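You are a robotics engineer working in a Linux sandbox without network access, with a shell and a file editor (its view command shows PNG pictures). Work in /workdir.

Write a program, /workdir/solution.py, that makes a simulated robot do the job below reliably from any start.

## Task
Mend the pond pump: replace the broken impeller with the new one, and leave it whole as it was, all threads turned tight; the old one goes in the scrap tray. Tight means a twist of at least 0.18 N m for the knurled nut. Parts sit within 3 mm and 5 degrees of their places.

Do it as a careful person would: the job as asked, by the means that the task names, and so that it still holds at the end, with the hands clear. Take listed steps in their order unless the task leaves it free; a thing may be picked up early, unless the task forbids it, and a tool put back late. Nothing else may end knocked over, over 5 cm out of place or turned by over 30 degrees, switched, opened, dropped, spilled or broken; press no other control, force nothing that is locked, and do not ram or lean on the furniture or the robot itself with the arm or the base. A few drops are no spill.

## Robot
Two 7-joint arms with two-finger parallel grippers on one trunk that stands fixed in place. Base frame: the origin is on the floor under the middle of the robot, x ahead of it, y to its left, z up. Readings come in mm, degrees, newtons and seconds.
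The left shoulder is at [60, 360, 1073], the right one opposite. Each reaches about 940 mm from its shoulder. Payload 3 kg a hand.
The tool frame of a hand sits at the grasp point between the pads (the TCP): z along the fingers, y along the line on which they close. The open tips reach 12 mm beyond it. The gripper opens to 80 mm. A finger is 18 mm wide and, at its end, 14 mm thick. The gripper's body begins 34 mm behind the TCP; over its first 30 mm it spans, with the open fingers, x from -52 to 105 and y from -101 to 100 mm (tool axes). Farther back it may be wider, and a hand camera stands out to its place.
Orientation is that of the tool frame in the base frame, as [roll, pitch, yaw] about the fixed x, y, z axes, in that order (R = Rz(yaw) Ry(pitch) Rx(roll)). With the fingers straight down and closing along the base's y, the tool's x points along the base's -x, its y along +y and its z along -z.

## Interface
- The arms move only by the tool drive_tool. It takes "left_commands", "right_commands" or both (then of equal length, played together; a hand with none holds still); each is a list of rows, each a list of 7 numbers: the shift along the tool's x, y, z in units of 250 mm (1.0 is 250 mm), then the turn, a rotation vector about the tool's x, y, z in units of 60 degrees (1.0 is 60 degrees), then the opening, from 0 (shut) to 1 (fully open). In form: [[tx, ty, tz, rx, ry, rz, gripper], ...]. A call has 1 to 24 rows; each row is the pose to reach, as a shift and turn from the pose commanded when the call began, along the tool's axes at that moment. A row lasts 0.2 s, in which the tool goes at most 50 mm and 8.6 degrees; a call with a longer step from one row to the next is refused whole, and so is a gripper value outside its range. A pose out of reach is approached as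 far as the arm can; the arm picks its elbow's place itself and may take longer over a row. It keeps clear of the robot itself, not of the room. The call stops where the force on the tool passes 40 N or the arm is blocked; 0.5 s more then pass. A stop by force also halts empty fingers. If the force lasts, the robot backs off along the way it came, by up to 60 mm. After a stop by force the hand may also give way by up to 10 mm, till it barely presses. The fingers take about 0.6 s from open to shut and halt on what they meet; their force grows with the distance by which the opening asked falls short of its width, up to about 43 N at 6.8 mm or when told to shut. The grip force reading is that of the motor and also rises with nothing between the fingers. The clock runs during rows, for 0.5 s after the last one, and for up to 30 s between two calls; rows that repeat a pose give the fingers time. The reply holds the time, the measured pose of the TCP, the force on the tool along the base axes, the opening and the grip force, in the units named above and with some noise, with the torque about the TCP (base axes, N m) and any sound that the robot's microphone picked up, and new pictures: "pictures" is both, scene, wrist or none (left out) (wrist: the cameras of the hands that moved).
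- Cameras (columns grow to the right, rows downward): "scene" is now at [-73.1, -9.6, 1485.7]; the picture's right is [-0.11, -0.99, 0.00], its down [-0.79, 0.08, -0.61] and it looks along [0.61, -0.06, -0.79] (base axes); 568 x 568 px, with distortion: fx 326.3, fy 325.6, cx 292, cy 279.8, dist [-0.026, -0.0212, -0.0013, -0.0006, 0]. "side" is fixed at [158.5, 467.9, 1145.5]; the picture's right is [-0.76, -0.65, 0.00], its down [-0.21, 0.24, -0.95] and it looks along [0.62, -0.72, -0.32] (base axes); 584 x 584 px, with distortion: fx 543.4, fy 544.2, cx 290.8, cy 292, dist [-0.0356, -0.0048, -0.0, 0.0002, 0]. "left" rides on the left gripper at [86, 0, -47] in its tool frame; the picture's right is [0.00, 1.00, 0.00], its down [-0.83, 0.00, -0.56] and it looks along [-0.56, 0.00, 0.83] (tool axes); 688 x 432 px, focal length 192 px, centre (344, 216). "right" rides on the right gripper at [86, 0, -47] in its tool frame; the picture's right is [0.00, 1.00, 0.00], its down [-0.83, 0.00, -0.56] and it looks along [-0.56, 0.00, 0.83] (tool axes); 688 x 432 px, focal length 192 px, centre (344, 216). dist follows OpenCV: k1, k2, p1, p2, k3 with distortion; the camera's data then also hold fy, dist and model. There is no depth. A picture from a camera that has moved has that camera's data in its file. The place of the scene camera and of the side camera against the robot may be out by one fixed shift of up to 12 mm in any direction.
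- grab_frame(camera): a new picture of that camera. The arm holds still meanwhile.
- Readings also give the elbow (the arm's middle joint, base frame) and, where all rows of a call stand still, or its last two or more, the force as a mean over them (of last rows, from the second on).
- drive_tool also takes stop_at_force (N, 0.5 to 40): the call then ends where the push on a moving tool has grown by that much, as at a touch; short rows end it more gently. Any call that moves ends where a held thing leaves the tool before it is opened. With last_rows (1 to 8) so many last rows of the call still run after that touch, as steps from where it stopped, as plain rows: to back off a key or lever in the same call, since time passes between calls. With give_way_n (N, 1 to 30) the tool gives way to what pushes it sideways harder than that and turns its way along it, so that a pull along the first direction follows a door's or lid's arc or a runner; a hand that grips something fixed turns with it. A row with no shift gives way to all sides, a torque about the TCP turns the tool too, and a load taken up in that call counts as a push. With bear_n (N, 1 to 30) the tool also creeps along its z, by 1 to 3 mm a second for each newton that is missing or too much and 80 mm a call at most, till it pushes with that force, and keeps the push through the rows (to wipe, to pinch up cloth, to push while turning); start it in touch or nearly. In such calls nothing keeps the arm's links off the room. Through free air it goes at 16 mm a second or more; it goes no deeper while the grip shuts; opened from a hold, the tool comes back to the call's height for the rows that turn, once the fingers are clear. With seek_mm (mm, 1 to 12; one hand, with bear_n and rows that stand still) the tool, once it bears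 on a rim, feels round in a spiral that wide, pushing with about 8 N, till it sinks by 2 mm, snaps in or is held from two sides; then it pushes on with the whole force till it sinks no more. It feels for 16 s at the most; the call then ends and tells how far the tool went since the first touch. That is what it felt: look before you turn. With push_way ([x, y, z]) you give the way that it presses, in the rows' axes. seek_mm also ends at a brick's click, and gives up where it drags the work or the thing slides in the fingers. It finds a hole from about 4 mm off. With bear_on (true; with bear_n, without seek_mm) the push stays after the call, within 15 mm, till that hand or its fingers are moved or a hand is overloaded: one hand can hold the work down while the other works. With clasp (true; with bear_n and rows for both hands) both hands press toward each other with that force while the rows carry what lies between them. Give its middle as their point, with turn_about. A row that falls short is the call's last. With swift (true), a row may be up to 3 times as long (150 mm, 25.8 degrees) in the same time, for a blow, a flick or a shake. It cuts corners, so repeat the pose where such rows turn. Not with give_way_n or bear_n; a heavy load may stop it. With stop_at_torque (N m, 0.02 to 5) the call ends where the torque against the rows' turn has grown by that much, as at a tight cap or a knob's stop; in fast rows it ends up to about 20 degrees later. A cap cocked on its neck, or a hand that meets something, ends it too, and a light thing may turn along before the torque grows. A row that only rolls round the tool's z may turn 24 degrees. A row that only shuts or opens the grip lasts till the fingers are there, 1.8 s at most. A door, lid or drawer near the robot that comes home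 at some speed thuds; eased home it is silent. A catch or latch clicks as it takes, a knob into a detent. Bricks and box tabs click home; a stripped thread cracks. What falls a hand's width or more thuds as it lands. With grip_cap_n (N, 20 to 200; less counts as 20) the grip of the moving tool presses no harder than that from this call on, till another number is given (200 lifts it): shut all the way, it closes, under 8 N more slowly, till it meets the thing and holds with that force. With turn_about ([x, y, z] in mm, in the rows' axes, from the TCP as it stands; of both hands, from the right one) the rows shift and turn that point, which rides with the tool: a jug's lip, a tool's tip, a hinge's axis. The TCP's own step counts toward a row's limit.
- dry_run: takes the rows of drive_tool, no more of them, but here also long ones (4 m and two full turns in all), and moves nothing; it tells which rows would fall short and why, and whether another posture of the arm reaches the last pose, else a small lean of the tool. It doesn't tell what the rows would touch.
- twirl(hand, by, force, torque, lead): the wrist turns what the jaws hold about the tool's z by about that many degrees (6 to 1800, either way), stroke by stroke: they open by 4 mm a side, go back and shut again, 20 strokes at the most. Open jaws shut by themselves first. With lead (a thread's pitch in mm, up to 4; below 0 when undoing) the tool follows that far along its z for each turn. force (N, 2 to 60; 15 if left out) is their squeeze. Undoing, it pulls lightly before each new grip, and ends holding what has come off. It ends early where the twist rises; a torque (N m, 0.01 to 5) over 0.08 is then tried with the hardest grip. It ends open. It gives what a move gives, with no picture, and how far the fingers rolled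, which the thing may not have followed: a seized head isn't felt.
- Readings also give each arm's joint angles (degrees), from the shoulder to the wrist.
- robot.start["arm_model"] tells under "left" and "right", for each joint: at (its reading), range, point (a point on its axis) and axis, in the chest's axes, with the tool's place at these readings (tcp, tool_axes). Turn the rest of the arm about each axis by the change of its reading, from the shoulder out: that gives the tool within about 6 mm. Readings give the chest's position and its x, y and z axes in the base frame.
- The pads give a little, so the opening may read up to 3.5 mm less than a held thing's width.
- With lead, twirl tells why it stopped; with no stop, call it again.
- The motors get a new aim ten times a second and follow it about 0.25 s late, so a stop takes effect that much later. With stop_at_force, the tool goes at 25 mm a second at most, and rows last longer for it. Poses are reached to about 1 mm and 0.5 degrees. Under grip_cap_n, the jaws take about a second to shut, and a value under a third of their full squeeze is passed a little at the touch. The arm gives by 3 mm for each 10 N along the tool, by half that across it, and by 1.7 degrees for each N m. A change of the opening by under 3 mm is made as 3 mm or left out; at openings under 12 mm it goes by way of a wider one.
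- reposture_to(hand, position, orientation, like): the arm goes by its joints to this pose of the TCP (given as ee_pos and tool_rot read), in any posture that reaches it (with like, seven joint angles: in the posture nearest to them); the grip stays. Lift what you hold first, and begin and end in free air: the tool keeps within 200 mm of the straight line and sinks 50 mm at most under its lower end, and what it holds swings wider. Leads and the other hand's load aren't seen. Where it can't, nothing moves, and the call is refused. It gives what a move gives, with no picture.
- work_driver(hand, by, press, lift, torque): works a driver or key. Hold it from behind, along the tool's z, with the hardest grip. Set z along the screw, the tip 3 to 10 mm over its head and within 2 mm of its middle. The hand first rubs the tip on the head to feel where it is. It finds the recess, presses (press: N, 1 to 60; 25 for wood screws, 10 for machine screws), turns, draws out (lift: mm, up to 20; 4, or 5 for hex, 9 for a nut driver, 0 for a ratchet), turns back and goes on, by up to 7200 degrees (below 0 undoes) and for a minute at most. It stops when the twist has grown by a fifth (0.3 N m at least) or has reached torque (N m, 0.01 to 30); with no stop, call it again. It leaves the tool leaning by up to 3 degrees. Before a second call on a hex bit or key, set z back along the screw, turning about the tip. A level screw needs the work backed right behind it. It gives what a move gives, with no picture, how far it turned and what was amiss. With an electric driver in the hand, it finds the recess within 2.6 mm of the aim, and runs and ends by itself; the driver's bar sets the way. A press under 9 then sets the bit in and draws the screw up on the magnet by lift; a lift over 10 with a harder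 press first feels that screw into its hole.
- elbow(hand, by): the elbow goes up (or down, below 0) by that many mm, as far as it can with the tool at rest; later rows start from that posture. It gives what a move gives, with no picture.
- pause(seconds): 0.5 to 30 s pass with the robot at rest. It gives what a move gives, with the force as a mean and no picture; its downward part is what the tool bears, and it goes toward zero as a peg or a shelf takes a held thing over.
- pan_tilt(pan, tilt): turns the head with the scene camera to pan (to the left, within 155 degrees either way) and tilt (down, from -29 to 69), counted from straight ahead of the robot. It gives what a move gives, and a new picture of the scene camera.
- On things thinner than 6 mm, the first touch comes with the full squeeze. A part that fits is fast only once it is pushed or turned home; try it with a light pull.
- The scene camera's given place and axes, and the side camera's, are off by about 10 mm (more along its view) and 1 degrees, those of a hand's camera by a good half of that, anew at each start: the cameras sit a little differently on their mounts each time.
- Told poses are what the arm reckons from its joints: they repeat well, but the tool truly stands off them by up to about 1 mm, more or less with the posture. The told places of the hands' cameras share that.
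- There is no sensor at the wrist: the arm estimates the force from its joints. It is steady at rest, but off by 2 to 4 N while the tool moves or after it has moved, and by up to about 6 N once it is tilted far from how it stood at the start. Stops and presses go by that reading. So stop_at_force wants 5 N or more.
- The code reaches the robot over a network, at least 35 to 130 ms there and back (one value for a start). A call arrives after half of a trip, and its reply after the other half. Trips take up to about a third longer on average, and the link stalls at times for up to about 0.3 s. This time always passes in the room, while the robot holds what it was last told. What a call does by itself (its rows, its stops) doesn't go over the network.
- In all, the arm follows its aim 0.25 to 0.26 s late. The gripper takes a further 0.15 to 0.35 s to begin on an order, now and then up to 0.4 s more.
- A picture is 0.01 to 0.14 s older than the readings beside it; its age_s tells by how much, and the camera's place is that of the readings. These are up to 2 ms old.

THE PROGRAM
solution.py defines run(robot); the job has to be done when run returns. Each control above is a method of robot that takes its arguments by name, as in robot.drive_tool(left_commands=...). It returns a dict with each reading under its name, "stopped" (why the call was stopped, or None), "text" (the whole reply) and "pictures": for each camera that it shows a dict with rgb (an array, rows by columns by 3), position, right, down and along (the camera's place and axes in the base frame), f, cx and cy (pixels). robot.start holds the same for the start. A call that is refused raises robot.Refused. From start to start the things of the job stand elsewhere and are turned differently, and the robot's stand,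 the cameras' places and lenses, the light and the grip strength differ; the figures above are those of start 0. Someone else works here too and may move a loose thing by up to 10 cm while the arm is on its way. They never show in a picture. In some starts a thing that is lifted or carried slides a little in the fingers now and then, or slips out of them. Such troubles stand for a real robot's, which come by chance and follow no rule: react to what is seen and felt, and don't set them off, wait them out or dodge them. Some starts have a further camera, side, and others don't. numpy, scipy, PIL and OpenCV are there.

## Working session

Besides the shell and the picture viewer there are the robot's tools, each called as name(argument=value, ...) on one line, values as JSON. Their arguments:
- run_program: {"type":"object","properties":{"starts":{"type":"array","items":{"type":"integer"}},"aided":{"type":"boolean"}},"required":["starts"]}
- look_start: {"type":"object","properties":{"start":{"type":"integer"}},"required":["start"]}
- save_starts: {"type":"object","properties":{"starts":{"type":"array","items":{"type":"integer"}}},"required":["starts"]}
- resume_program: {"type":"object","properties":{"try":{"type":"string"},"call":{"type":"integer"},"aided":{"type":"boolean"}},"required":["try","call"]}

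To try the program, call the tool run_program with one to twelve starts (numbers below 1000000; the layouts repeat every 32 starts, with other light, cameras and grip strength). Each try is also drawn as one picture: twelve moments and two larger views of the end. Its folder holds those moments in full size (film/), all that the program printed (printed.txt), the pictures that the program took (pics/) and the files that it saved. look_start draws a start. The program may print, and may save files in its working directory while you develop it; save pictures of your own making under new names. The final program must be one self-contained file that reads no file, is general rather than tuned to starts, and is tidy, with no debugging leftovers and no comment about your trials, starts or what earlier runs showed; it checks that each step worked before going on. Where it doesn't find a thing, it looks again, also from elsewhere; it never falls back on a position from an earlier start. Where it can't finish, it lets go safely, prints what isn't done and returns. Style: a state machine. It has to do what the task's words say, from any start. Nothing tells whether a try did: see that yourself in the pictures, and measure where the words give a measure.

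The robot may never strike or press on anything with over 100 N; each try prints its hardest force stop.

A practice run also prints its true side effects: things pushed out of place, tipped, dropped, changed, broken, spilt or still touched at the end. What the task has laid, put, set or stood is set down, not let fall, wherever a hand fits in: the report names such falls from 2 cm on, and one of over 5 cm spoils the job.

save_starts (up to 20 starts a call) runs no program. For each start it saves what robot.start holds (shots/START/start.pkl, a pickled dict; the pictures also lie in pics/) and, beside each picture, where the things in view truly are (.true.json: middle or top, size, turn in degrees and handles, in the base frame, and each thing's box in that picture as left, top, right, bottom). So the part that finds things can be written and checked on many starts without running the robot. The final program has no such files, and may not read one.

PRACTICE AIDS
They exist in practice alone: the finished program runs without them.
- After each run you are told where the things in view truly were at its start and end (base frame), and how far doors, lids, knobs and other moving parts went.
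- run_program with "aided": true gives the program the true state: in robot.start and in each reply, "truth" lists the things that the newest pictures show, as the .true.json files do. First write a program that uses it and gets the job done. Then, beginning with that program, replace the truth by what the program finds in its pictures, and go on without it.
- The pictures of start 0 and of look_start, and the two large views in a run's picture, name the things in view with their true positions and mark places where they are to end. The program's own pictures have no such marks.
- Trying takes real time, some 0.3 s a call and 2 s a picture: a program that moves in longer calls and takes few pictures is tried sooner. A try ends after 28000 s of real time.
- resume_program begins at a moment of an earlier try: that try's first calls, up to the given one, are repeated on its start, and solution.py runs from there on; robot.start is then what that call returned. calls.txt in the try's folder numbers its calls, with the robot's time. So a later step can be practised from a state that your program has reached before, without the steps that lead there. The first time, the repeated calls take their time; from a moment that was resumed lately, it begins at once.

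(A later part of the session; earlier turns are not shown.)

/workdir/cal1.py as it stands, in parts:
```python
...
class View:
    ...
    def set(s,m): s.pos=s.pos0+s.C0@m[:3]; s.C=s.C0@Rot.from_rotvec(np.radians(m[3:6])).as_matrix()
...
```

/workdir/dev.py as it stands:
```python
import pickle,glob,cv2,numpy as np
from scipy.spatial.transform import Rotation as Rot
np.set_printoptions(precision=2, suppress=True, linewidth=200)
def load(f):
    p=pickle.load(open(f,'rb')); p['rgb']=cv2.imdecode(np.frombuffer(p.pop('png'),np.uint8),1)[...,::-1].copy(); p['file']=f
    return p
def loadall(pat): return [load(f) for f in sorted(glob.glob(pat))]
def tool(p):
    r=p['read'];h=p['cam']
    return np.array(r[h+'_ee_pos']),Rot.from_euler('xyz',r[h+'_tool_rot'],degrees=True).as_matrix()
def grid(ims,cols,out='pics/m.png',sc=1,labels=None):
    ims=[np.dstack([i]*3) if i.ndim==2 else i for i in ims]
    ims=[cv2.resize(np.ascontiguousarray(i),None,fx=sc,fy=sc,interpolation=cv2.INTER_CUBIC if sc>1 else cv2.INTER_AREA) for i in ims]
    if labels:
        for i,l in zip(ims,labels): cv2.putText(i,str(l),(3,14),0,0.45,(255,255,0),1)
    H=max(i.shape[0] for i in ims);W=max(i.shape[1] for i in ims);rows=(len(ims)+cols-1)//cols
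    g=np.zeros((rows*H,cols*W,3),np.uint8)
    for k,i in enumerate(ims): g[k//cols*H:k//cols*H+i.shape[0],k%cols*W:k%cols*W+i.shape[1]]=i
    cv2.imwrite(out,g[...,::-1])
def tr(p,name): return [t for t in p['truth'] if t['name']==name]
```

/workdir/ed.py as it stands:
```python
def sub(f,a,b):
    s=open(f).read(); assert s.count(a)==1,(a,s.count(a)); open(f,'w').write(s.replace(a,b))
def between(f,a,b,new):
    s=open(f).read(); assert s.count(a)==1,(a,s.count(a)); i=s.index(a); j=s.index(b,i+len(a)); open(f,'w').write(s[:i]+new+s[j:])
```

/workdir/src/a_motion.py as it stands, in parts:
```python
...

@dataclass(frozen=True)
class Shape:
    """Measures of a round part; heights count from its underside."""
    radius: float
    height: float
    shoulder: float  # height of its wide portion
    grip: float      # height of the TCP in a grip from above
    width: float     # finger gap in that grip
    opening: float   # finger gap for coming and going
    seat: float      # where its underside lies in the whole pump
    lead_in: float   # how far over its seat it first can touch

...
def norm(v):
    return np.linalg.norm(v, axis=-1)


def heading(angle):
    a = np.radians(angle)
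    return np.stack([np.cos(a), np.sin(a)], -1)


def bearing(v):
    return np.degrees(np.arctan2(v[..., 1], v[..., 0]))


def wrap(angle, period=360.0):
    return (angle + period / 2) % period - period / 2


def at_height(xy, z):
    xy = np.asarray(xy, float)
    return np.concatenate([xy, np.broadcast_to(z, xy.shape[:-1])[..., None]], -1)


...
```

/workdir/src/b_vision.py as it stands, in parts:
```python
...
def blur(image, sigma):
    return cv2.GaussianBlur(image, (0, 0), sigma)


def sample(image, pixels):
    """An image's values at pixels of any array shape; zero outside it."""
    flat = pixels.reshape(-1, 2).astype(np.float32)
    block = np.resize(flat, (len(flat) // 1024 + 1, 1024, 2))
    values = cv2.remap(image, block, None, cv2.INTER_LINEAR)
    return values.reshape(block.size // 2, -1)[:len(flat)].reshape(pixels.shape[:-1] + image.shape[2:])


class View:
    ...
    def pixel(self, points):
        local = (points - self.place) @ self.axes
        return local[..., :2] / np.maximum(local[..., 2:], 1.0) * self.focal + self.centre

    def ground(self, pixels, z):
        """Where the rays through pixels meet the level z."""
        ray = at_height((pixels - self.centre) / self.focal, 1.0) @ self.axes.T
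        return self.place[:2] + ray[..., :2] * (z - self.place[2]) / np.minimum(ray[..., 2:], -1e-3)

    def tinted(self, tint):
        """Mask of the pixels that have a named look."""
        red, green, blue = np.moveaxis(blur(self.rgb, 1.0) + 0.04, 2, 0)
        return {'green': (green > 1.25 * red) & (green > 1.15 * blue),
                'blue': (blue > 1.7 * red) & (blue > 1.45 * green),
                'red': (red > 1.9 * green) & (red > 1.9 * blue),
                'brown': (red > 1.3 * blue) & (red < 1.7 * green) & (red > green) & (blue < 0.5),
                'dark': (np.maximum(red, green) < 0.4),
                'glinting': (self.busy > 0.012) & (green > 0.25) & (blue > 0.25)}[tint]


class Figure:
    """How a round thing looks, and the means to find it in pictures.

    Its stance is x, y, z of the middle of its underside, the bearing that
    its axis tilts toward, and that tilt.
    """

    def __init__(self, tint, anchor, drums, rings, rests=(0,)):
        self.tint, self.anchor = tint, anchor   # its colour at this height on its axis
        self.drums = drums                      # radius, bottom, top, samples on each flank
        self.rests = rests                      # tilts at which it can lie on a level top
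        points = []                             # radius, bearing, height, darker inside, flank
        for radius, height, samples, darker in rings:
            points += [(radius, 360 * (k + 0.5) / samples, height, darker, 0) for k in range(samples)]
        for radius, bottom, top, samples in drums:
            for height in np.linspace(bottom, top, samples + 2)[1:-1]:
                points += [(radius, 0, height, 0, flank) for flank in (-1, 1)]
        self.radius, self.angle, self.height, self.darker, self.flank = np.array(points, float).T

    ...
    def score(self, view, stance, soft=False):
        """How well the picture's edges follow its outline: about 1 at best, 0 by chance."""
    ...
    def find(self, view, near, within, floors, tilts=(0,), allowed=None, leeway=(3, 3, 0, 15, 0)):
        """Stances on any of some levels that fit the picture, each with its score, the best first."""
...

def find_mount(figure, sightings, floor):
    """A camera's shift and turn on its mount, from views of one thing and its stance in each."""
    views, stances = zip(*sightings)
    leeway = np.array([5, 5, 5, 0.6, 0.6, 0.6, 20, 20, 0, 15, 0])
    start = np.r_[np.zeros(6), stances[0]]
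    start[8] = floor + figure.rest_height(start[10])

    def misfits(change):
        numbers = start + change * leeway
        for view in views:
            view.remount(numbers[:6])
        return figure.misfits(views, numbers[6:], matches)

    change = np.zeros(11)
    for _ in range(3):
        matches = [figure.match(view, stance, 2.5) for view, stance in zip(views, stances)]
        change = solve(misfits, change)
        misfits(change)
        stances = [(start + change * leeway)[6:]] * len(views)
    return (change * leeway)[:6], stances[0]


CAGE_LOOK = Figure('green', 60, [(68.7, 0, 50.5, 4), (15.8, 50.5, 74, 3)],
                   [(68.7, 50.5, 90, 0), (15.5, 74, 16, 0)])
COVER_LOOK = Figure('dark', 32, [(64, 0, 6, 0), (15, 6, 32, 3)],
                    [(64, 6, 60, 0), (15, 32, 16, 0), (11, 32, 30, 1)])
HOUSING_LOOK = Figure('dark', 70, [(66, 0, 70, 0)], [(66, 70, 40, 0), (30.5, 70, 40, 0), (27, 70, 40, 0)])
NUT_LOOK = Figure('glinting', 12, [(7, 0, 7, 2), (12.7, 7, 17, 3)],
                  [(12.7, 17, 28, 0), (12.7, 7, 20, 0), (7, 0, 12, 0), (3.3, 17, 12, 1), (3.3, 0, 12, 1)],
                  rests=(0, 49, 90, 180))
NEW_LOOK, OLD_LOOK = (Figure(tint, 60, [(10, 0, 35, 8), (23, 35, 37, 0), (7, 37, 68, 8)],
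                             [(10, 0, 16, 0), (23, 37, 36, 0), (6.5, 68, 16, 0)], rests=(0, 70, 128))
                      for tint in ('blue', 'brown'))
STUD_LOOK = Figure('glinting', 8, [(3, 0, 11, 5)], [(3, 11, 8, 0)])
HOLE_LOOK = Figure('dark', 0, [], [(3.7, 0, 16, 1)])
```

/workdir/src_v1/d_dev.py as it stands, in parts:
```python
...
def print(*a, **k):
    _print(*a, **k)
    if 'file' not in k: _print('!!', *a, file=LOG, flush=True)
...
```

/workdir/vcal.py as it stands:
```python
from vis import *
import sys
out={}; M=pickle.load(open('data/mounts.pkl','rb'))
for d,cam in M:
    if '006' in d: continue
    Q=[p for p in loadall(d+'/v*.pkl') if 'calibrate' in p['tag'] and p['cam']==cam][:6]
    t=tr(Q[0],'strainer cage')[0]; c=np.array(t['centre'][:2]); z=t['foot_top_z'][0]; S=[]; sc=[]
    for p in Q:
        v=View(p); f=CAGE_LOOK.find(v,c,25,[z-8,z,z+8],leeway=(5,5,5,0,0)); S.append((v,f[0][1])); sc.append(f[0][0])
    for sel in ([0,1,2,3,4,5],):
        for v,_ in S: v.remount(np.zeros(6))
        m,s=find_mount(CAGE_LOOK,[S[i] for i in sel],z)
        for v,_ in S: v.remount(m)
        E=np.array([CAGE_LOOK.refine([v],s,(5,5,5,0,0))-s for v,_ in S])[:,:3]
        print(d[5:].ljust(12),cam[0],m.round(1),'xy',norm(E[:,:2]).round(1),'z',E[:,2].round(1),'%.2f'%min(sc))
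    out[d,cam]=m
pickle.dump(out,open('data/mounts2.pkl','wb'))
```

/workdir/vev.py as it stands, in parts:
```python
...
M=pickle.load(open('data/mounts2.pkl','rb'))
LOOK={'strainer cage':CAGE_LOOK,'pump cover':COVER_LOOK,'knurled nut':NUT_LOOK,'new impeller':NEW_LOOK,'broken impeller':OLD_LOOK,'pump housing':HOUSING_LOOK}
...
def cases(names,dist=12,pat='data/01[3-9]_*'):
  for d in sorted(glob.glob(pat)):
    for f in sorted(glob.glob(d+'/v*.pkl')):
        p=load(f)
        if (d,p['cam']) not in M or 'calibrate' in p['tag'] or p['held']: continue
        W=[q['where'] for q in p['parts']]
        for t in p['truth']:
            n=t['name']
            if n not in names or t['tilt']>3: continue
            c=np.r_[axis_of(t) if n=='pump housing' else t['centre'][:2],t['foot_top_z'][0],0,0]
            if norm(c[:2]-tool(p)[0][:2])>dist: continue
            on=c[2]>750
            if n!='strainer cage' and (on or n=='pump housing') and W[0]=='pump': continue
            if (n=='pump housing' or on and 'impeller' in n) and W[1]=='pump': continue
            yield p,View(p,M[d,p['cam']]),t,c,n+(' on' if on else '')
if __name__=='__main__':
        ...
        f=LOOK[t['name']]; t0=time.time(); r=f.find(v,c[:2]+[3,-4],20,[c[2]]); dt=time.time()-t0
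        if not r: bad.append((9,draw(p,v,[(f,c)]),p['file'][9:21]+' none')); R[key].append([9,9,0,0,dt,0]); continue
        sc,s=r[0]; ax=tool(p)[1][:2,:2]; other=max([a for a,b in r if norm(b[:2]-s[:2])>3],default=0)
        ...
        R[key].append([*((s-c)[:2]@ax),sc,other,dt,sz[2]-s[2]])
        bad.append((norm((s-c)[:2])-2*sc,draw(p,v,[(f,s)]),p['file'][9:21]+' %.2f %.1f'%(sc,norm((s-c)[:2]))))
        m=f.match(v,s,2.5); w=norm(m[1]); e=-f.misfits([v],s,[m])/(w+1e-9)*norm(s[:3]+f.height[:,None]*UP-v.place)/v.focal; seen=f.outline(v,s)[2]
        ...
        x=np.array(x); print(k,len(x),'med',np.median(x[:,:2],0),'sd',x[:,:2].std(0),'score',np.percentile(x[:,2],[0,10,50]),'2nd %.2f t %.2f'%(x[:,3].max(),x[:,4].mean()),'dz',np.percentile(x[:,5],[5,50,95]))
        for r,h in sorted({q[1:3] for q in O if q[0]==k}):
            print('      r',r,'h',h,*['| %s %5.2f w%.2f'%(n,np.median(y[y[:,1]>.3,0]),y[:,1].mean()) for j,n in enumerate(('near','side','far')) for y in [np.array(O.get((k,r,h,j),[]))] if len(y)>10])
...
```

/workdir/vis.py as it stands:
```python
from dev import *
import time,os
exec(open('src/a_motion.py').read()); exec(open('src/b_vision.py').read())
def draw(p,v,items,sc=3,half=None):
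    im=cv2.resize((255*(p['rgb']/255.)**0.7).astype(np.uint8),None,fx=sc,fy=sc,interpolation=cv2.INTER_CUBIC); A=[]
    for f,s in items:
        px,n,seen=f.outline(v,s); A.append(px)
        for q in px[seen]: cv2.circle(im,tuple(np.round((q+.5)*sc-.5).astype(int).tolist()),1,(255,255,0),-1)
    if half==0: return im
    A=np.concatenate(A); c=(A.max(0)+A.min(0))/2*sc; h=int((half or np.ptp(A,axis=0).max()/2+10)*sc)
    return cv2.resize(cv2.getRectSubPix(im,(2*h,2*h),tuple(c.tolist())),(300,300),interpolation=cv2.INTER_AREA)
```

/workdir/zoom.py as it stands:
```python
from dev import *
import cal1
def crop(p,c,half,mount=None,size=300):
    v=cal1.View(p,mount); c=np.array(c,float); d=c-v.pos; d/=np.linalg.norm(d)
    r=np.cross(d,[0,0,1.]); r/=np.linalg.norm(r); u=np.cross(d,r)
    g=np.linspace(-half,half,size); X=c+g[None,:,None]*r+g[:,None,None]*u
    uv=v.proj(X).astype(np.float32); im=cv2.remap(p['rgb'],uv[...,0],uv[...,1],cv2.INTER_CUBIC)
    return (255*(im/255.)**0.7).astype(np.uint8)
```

View /workdir/pics/m.png

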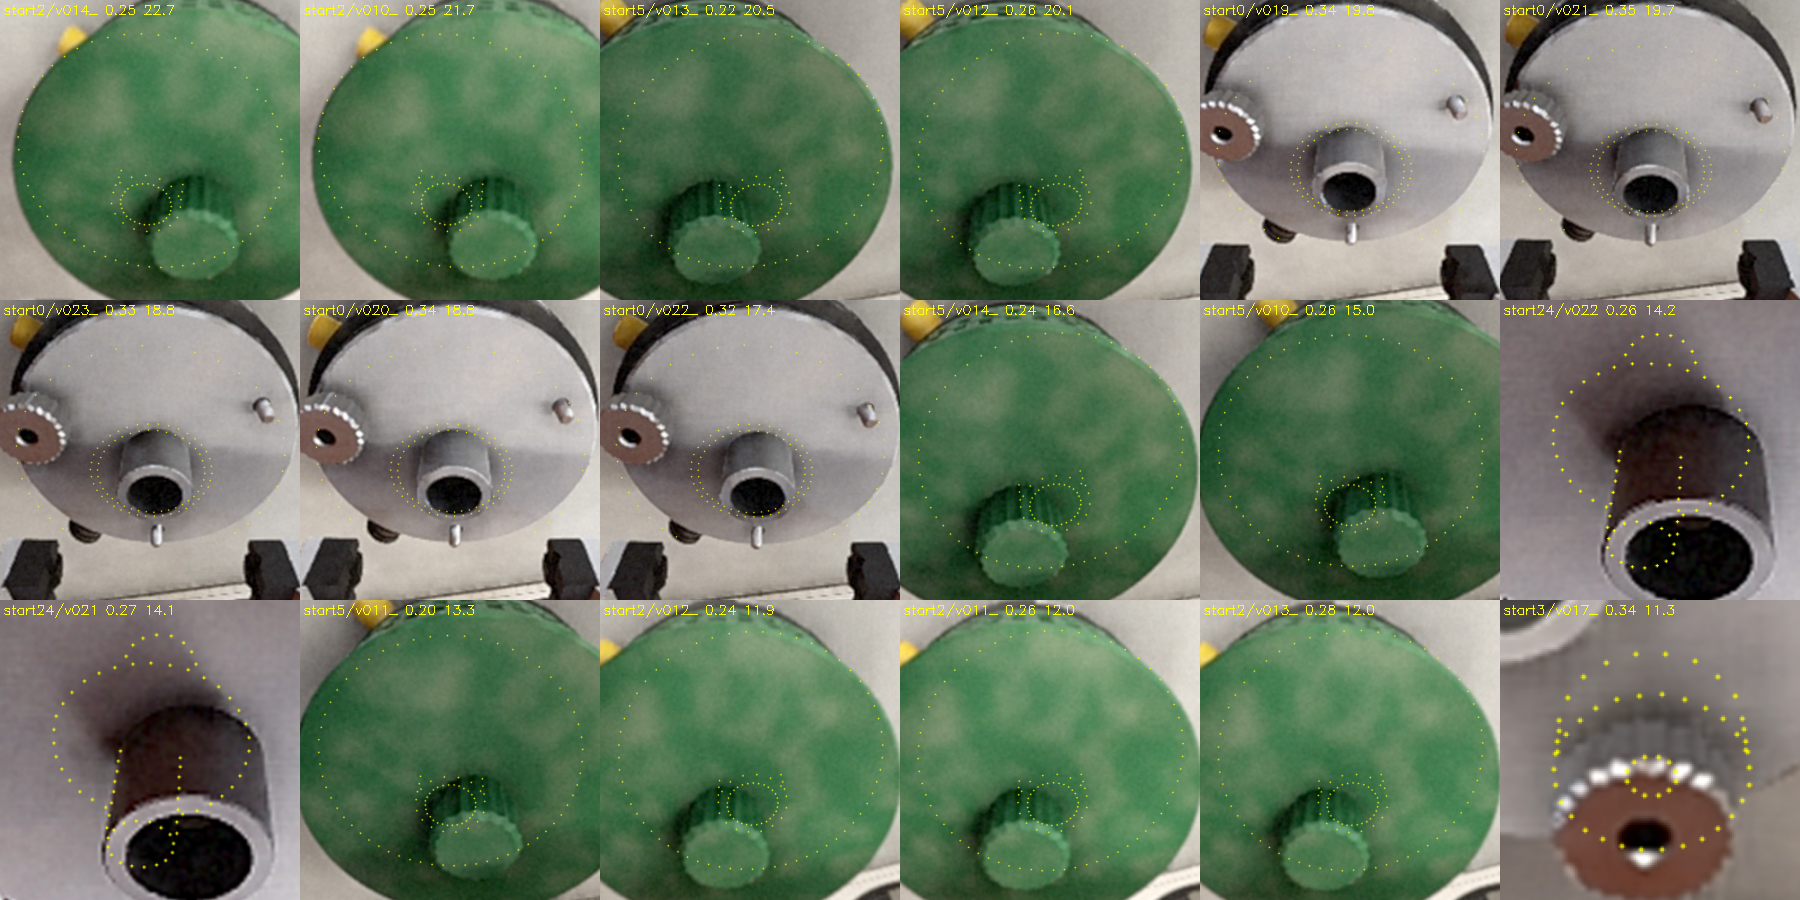

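```bash
cd /workdir && python3 - <<'E'
from ed import *
f='src/b_vision.py'
s=open(f).read()
s=s[:s.index("CAGE_LOOK =")]+'''CAGE_LOOK = Figure('green', 60, [(68.7, 0, 50.5, 4), (15.8, 50.5, 74, 3)],
                   [Ring(68.7, 50.5, 70, skip=60), Ring(15.6, 74, 16)])
COVER_LOOK = Figure('dark', 32, [(63.7, 0, 5.7, 0), (15, 5.7, 32, 3)],
                    [Ring(63.7, 5.7, 60), Ring(15, 32, 16), Ring(10.6, 32, 30, darker=1)])
HOUSING_LOOK = Figure('dark', 70, [(65.7, 0, 70, 0)], [Ring(65.7, 70, 50), Ring(30.5, 70, 40), Ring(27, 70, 40)])
NUT_LOOK = Figure('glinting', 12, [(7, 0, 7, 2), (12.5, 7, 16.6, 4)],
                  [Ring(12.5, 16.6, 28), Ring(12.5, 7, 16), Ring(7, 0, 12),
                   Ring(3, 17, 16, darker=1), Ring(3, 0, 12, darker=1)], rests=(0, 49, 90, 180))
NEW_LOOK, OLD_LOOK = (Figure(tint, 60, [(10, 0, 35, 8), (23, 35, 37, 0), (7, 37, 67, 8)],
                             [Ring(10, 0, 16), Ring(23, 37, 36), Ring(7, 67, 16)], rests=(0, 70, 128))
                      for tint in ('blue', 'brown'))
STUD_LOOK = Figure('glinting', 8, [(3, 0, 11, 5)], [Ring(3, 11, 8)])
HOLE_LOOK = Figure('dark', 0, [], [Ring(3.7, 0, 16, darker=1)])
'''
s=s.replace('''        for radius, height, samples, darker in rings:
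            points += [(radius, 360 * (k + 0.5) / samples, height, darker, 0) for k in range(samples)]
''','''        for ring in rings:
            angles = np.linspace(ring.skip, 360 - ring.skip, 2 * ring.samples + 1)[1::2]
            points += [(ring.radius, angle, ring.height, ring.darker, 0) for angle in angles]
''')
s=s.replace('''class Figure:''','''@dataclass(frozen=True)
class Ring:
    """A circular edge of a figure."""
    radius: float
    height: float
    samples: int
    darker: int = 0    # 1 if it is darker inside than outside
    skip: float = 0.0  # the angle to either side of its near point where it is unclear


class Figure:''')
s=s.replace("(self.busy > 0.012) & (green > 0.25) & (blue > 0.25)","(ndimage.maximum_filter(self.busy, 9) > 0.025) & (blur(blue, 3) > 0.14)")
s=s.replace("(red > 1.3 * blue) & (red < 1.7 * green) & (red > green) & (blue < 0.5)","(red > 1.25 * blue) & (red < 2.1 * green) & (red > green) & (blue < 0.55)")
open(f,'w').write(s)
sub('vev.py',"""            if n!='strainer cage' and (on or n=='pump housing') and W[0]=='pump': continue
            if (n=='pump housing' or on and 'impeller' in n) and W[1]=='pump': continue
""","""            over=lambda m:any(norm(u['centre'][:2]-c[:2])<60 for u in tr(p,m))
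            if n!='strainer cage' and over('strainer cage'): continue
            if (n=='pump housing' or on and 'impeller' in n) and over('pump cover'): continue
            if tool(p)[0][2]-c[2]>200: continue
""")
sub('vev.py',"R[key].append([9,9,0,0,dt,0]); continue","continue")
sub('vev.py',"for r,h in sorted({q[1:3] for q in O if q[0]==k}):","for r,h in sorted({q[1:3] for q in O if q[0]==k and sys.argv[1:]}):")
E
python3 vcal.py | cut -c1-120; python3 vev.py 2>&1 | grep -v Warn
```

```text
013_start0   r [-0.5  0.4 -4.4 -0.4  0.7 -0.5] xy [0.4 0.1 0.3 0.2 0.2 0.2] z [ 0.3 -0.3 -0.   0.2 -0.1  0. ] 0.78
013_start2   l [ 1.9  7.  -0.4 -0.3  0.7 -0.4] xy [0.4 0.4 0.2 0.  0.3 0.4] z [-0.3 -0.4 -0.   0.1 -0.1  0. ] 0.85
013_start24  r [ 0.2 -3.5  6.  -0.   0.2 -0.4] xy [1.4 0.1 0.2 0.1 0.1 0. ] z [ 0.3 -0.1  0.1 -0.1 -0.1  0.1] 0.86
013_start5   l [-5.2  3.9  0.8 -0.6  0.2  0.8] xy [0.2 0.1 0.4 0.1 0.2 0.1] z [ 0.   0.3  0.  -0.2 -0.2 -0.1] 0.81
014_start0   r [-0.1  0.5 -4.4 -0.4  0.6 -0.2] xy [0.6 0.1 0.1 0.2 0.2 0. ] z [ 0.5 -0.2  0.1 -0.1 -0.  -0. ] 0.82
014_start1   l [ 1.2  1.1  3.8 -0.3  0.3 -0.1] xy [0.1 0.  0.2 0.1 0.3 0.2] z [ 1.   0.1 -0.2 -0.1 -0.3  0.1] 0.84
014_start13  l [-0.9 -0.7  4.1  0.2  0.8 -0.1] xy [0.7 0.4 0.2 0.2 0.1 0. ] z [ 0.4 -0.1 -0.1  0.2 -0.1 -0.1] 0.81
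014_start2   l [ 2.   7.2 -0.4 -0.3  0.6 -0.3] xy [0.3 0.5 0.2 0.1 0.5 0.4] z [-0.1 -0.4  0.   0.1 -0.1 -0.1] 0.84
014_start22  r [ 4.8 -3.5 -2.6  0.4  0.2 -0.3] xy [0.2 0.1 0.3 0.1 0.3 0.1] z [ 0.1  0.  -0.1  0.3 -0.2  0.1] 0.87
014_start24  r [ 0.5 -3.1  6.   0.1  0.  -0.3] xy [0.8 0.1 0.2 0.1 0.2 0.1] z [ 0.6 -0.1  0.1  0.1 -0.3 -0. ] 0.87
014_start26  l [ 0.9  2.5 -4.4 -0.5 -0.5  0.1] xy [0.2 0.4 0.1 0.2 0.  0.2] z [ 0.1 -0.2 -0.1  0.   0.2 -0.1] 0.83
014_start26  r [ 7.   3.5 -0.4  0.2  0.1 -0.6] xy [0.5 0.1 0.1 0.2 0.1 0. ] z [ 0.6 -0.2  0.4 -0.1 -0.3  0. ] 0.82
014_start3   r [ -1.6  -0.2 -10.8   0.   -0.4  -0.3] xy [0.3 0.1 0.1 0.3 0.3 0.2] z [ 0.2  0.1 -0.1 -0.1 -0.3 -0. ] 0.86
014_start4   l [ 0.9 -3.7  2.7 -0.5 -0.1 -0.1] xy [0.2 0.2 0.1 0.1 0.2 0.2] z [-0.2 -0.1 -0.   0.2 -0.1  0. ] 0.79
014_start5   l [-4.7  3.6  0.7 -0.7  0.1  0.7] xy [0.3 0.  0.1 0.3 0.2 0. ] z [ 0.3 -0.1  0.2 -0.2 -0.3  0.2] 0.82
014_start7   r [ -5.    1.5 -13.9   0.    0.1   0. ] xy [0.4 0.1 0.  0.3 0.4 0. ] z [ 0.2 -0.3 -0.1  0.5  0.   0. ] 0.86
014_start9   l [ 1.7  6.4 -7.7  0.2  0.1  0.2] xy [0.1 0.1 0.2 0.1 0.1 0.1] z [ 0.5 -0.1 -0.1  0.   0.  -0.1] 0.87
014_start9   r [ 5.8  1.6 -7.1  0.2 -0.2  0.7] xy [0.9 0.1 0.1 0.2 0.4 0.3] z [-0.8 -0.3 -0.1  0.1 -0.2  0.1] 0.84
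strainer cage on 27 med [-0.26 -0.05] sd [0.39 0.56] score [0.81 0.86 0.9 ] 2nd 0.00 t 0.05 dz [-0.29 -0.03  0.2 ]
pump cover on 132 med [-0.05  0.22] sd [0.56 0.51] score [0.73 0.78 0.84] 2nd 0.00 t 0.05 dz [0.14 0.7  1.28]
knurled nut on 85 med [-0.54  0.  ] sd [0.79 0.5 ] score [0.6  0.67 0.78] 2nd 0.61 t 0.05 dz [-2.96 -1.16  1.93]
pump housing 37 med [1.5  0.74] sd [1.2  0.72] score [0.63 0.7  0.73] 2nd 0.72 t 0.05 dz [-3.22 -1.68 -0.43]
broken impeller on 22 med [-0.24  0.03] sd [0.64 0.63] score [0.5  0.54 0.63] 2nd 0.00 t 0.05 dz [-1.51 -0.13  1.21]
broken impeller 9 med [0.03 0.12] sd [0.47 0.76] score [0.61 0.61 0.69] 2nd 0.00 t 0.04 dz [-1.19 -0.12  1.79]
new impeller 8 med [ 0.14 -0.17] sd [0.6  0.63] score [0.6  0.61 0.75] 2nd 0.00 t 0.04 dz [-1.66 -1.17 -0.79]
new impeller on 7 med [-0.16  0.27] sd [0.45 0.76] score [0.49 0.54 0.6 ] 2nd 0.00 t 0.04 dz [0.47 0.87 1.76]
pump cover 12 med [-0.81  0.52] sd [0.67 0.52] score [0.71 0.75 0.83] 2nd 0.00 t 0.05 dz [-0.51  0.82  1.15]
knurled nut 19 med [0.1  0.22] sd [0.62 0.57] score [0.65 0.67 0.73] 2nd 0.00 t 0.05 dz [-1.92  0.49  1.38]
strainer cage 5 med [ 0.33 -0.17] sd [0.42 0.45] score [0.88 0.88 0.89] 2nd 0.00 t 0.05 dz [-0.75 -0.53 -0.35]
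```

View /workdir/pics/m.png

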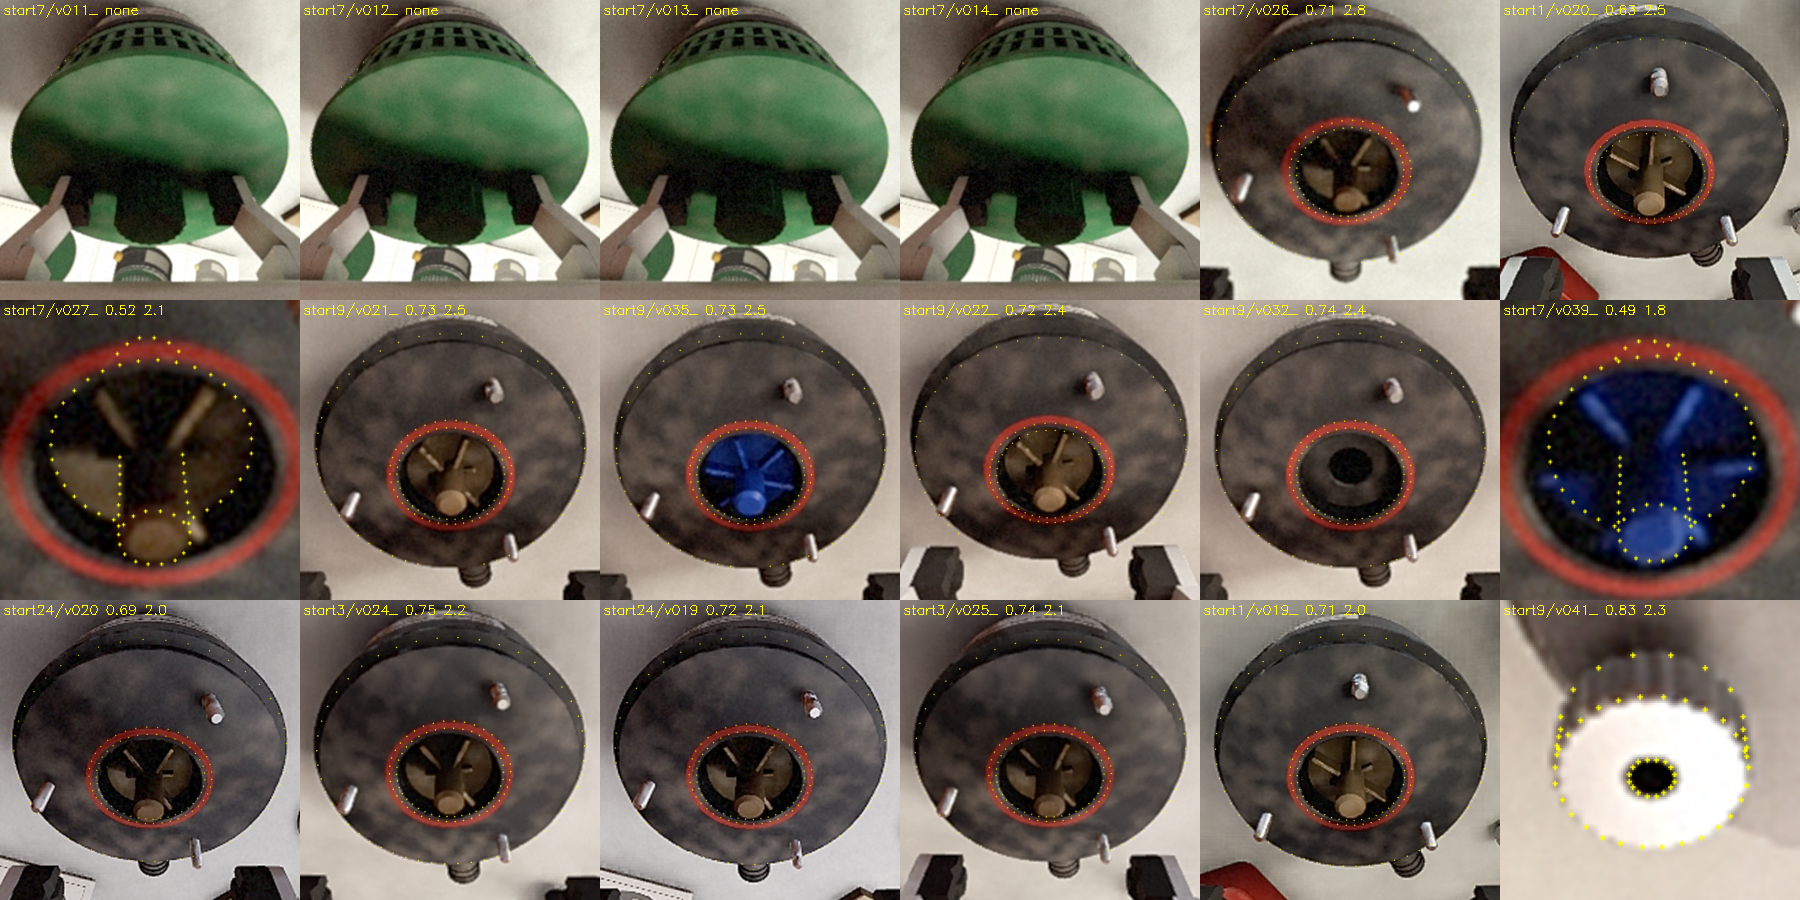

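```bash
cd /workdir && cat > t2.py <<'E'
from vev import *
ims=[];Z=[]
from scipy.optimize import least_squares
for p,v,t,c,key in cases(['pump housing']):
    a=np.arange(0,360,2.)+bearing(v.place[:2]-c[:2]); r=np.arange(20,75,.2)
    X=at_height(c[:2]+heading(a)[None]*r[:,None,None],DECK); im=sample(v.rgb,v.pixel(X))
    red=np.maximum(im[...,0]-im[...,1],0)[:95]; red/=red.max(0); w=red>.5; mid=(w*r[:95,None]).sum(0)/w.sum(0); wid=w.sum(0)*.2
    px=v.pixel(at_height(c[:2]+heading(a)*mid[:,None],DECK))
    x=least_squares(lambda x:norm(v.ground(px,DECK+x[3])-c[:2]-x[:2])-x[2],[0,0,30,0],loss='soft_l1',f_scale=.2).x
    y=least_squares(lambda x:norm(v.ground(px,DECK)-c[:2]-x[:2])-x[2],[0,0,30],loss='soft_l1',f_scale=.2).x
    Z.append([*(y[:2]@tool(p)[1][:2,:2]),y[2],np.median(wid),x[3]])
    if len(Z)%7==1: ims.append(cv2.resize((np.sqrt(im.clip(0,1))*255).astype(np.uint8),(360,550)))
print(np.median(Z,0),np.std(Z,0)); grid(ims[:5],5)
E
python3 t2.py
```

```text
[ -0.58   0.23  30.56   4.   119.3 ] [0.47 0.58 0.08 0.26 8.87]
```

View /workdir/pics/m.png

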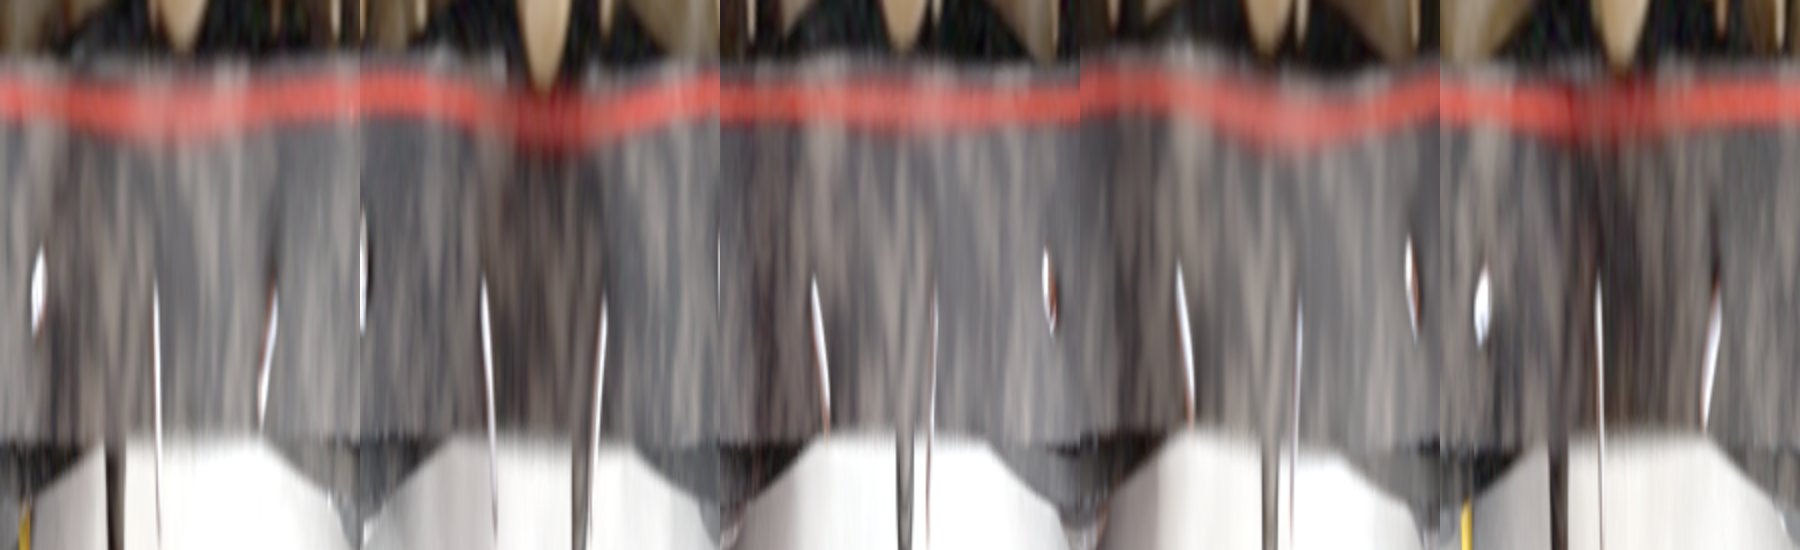

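```bash
cd /workdir && python3 - <<'E'
from ed import *
f='src/b_vision.py'
sub(f,"[(65.7, 0, 70, 0)], [Ring(65.7, 70, 50), Ring(30.5, 70, 40), Ring(27, 70, 40)])","[(63.8, 0, 69.7, 0)],\n                      [Ring(63.8, 69.7, 60), Ring(32.6, 70.2, 50), Ring(28.6, 70.2, 20)])")
sub(f,'''def find_mount(''','''def find_turn(view, middle, features):
    """The bearing of three features (figure, height) on the stud circle, and their mean score."""
    turns = np.arange(0, 120, 0.25)
    turns = np.r_[turns, turns + 120, turns + 240]
    scores = 0
    for k, (figure, z) in enumerate(features):
        places = at_height(middle + STUD_CIRCLE * heading(turns + 120 * k), z)
        scores = scores + figure.score(view, np.pad(places, ((0, 0), (0, 2)))) / 3
    scores = ndimage.gaussian_filter1d(scores, 2, mode='wrap')
    return turns[scores.argmax()], scores.max()


def find_mount(''')
sub(f,"STUD_LOOK = Figure('glinting', 8, [(3, 0, 11, 5)], [Ring(3, 11, 8)])","STUD_LOOK = Figure('glinting', 8, [(2.7, 0, 10.5, 6)], [Ring(2.7, 10.5, 8)])")
E
python3 vev.py 'pump housing' 2>&1 | grep -v Warn
cat > t3.py <<'E'
from vev import *
R=collections.defaultdict(list); bad=[]; PS=collections.defaultdict(list)
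for p,v,t,c,key in cases(['pump housing','pump cover']):
    f=LOOK[t['name']]; s=f.find(v,c[:2],20,[c[2]])[0][1]
    if key=='pump cover': F=[(HOLE_LOOK,746)]*3
    else:
        F=[]
        for k in range(3):
            n=[u for u in tr(p,'knurled nut') if norm(u['centre'][:2]-c[:2]-51*heading(t['yaw']+120*k))<4]
            F.append((NUT_LOOK,n[0]['foot_top_z'][0]) if n else (STUD_LOOK,816))
        key+=str(sum(g is NUT_LOOK for g,_ in F))
    a,sc=find_turn(v,s[:2],F); e=wrap(a-t['yaw'],120); R[key].append([e,sc]); PS[p['file'][5:16]].append('%s:%.1f'%(key[5]+key[-1],e))
    bad.append((abs(e),draw(p,v,[(f,s)]+[(g,np.r_[s[:2]+51*heading(a+120*k),z,0,0]) for k,(g,z) in enumerate(F)]),p['file'][9:21]+' %.2f %.1f'%(sc,e)))
for k,x in R.items():
    x=np.array(x); print(k,len(x),'err',np.percentile(x[:,0],[0,10,50,90,100]),'score',np.percentile(x[:,1],[0,10,50]))
for k,x in PS.items(): print(k,*x)
bad.sort(key=lambda b:-b[0]); grid([b[1] for b in bad[:6]],6,labels=[b[2] for b in bad[:6]])
E
python3 t3.py
```

```text
pump housing 37 med [-0.53  0.19] sd [0.5  0.58] score [0.74 0.77 0.84] 2nd 0.00 t 0.05 dz [0.22 0.66 0.99]
      r 28.6 h 70.2 | near  0.00 w0.96 | side  0.00 w0.75 | far -0.39 w0.85
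      r 32.6 h 70.2 | near -0.20 w1.00 | side -0.20 w1.00 | far  0.00 w1.00
      r 63.8 h 69.7 | near  0.76 w0.81 | side  0.40 w0.90 | far  0.19 w0.97
pump cover on3 46 err [-1.25 -0.5  -0.25  0.5   0.75] score [0.39 0.46 0.61]
pump cover on2 19 err [-1.   -0.5   0.    0.55  0.75] score [0.44 0.45 0.54]
pump cover on1 29 err [-1.5  -1.1  -0.25  0.5   0.75] score [0.32 0.37 0.46]
pump cover on0 38 err [-2.25 -1.07 -0.25  1.73  9.  ] score [0.15 0.32 0.38]
pump housing0 37 err [-1.75 -1.   -0.25  0.25  1.75] score [0.31 0.38 0.45]
pump cover 12 err [-0.5  -0.47  0.12  0.25  0.5 ] score [0.75 0.82 0.87]
013_start0/ c3:-0.2 c3:-0.2 c2:0.0 c1:0.0 c1:0.0 c1:-0.2 c1:0.5 c1:0.0 c1:-1.5 c1:0.5 c1:-0.2
013_start24 c3:-0.5 c3:-0.2 c2:-0.2 c1:-0.5 c0:-1.2 c0:-0.5 c0:-0.2 c0:0.0 c0:-0.5 c0:0.0 c0:-0.5
014_start0/ c3:-0.5 c3:-0.2 c2:0.0 c1:0.0 c0:0.0 c0:-0.5 h0:-0.5 h0:0.0
014_start1/ c3:0.0 c3:0.0 c2:0.5 c1:0.0 c0:-0.2 c0:0.0 h0:0.0 h0:0.0 h0:0.2 h0:0.0 cr:0.2 c0:1.5 c1:-0.2 c2:0.2 c3:-1.0
014_start13 c3:-0.2 c3:-0.2 c2:0.2 c1:-0.5 c0:-0.2 c0:-1.0 h0:-1.5 h0:-1.0 h0:-0.5 h0:-0.5 cr:0.0 c0:-0.8 c1:-0.5 c2:-1.0 c3:-0.5
014_start2/ c3:0.0 c3:0.0 c3:0.5 c3:0.2 c2:0.8 c1:-0.8 c1:-1.5 c1:-0.8 cr:0.2 cr:0.2 cr:0.2 cr:0.5 cr:0.2
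014_start22 c3:0.8 c3:0.5 c3:0.8 c2:0.8 c1:0.8 c0:0.2 c0:-0.5 h0:-0.2 h0:0.0 h0:0.5 h0:0.2 cr:-0.5 c0:-0.5 c0:-0.2
014_start24 c3:-0.5 c3:-0.5 c2:-0.5 c1:-0.5 c0:-0.8 c0:0.0 h0:-0.2 h0:-0.2 h0:-0.2
014_start26 c3:-0.5 c3:-0.5 c2:0.5 c1:0.2 c0:8.0 c0:-2.2 h0:0.0 h0:0.0 h0:0.2 h0:-0.2 cr:-0.5 c0:7.8 c0:0.2 c1:-1.0
014_start3/ c3:0.5 c3:-0.2 c3:0.5 c3:0.5 c2:0.2 c1:-0.5 c0:0.2 c0:-0.2 h0:-1.0 h0:-0.2
014_start4/ c3:-0.5 c3:-0.5 c2:-0.2 c1:0.8 c0:-0.8 c0:-0.2 h0:-0.5 h0:-0.8 h0:-0.8 h0:-1.8 cr:-0.2 c0:-0.5 c1:-1.0 c2:0.0 c3:0.0
014_start5/ c3:-0.5 c3:-0.5 c2:-0.2 c1:-0.2 c0:0.0 c0:-0.2 h0:1.8 h0:1.2
014_start7/ c3:0.0 c3:-0.2 c3:0.2 c3:0.5 c2:-0.2 c1:0.0 c0:-0.2 c0:9.0 h0:0.0 h0:-0.2 h0:0.0 h0:0.0 cr:-0.2 c0:0.5 c1:0.0 c2:0.5 c3:0.0 c3:-0.2 c3:0.2
014_start9/ c3:-0.2 c3:-0.5 c3:0.2 c3:0.2 c2:-0.2 c1:0.0 c0:2.2 c0:-1.8 h0:-1.0 h0:-0.2 h0:-0.8 h0:-0.8 cr:-0.2 c0:-1.8 c1:-1.5 c2:-0.5 c3:-0.8 c3:-0.8 c3:-1.2
```

```bash
cd /workdir && cat > t4.py <<'E'
from vev import *
from zoom import crop
C=[];ims=[];seen=set()
for p,v,t,c,key in cases(['pump housing','pump cover']):
    if key=='pump cover': continue
    f=LOOK[t['name']]; s=f.find(v,c[:2],20,[c[2]])[0][1]
    N=[[u['foot_top_z'][0] for u in tr(p,'knurled nut') if norm(u['centre'][:2]-c[:2]-51*heading(t['yaw']+120*k))<4] for k in range(3)]
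    d=os.path.dirname(p['file']); C.append((p['file'],M[d,p['cam']],s,t['yaw'],key,N))
    if not any(N) and (d,key) not in seen and d[9:] in ('start26','start7','start9','start5','start4','start13') :
        seen.add((d,key))
        for k in range(3): ims.append(crop(p,np.r_[s[:2]+51*heading(t['yaw']+120*k),819],15,M[d,p['cam']],200))
pickle.dump(C,open('data/pumpviews.pkl','wb')); grid(ims,9)
E
python3 t4.py
```

```text
(no output)
```

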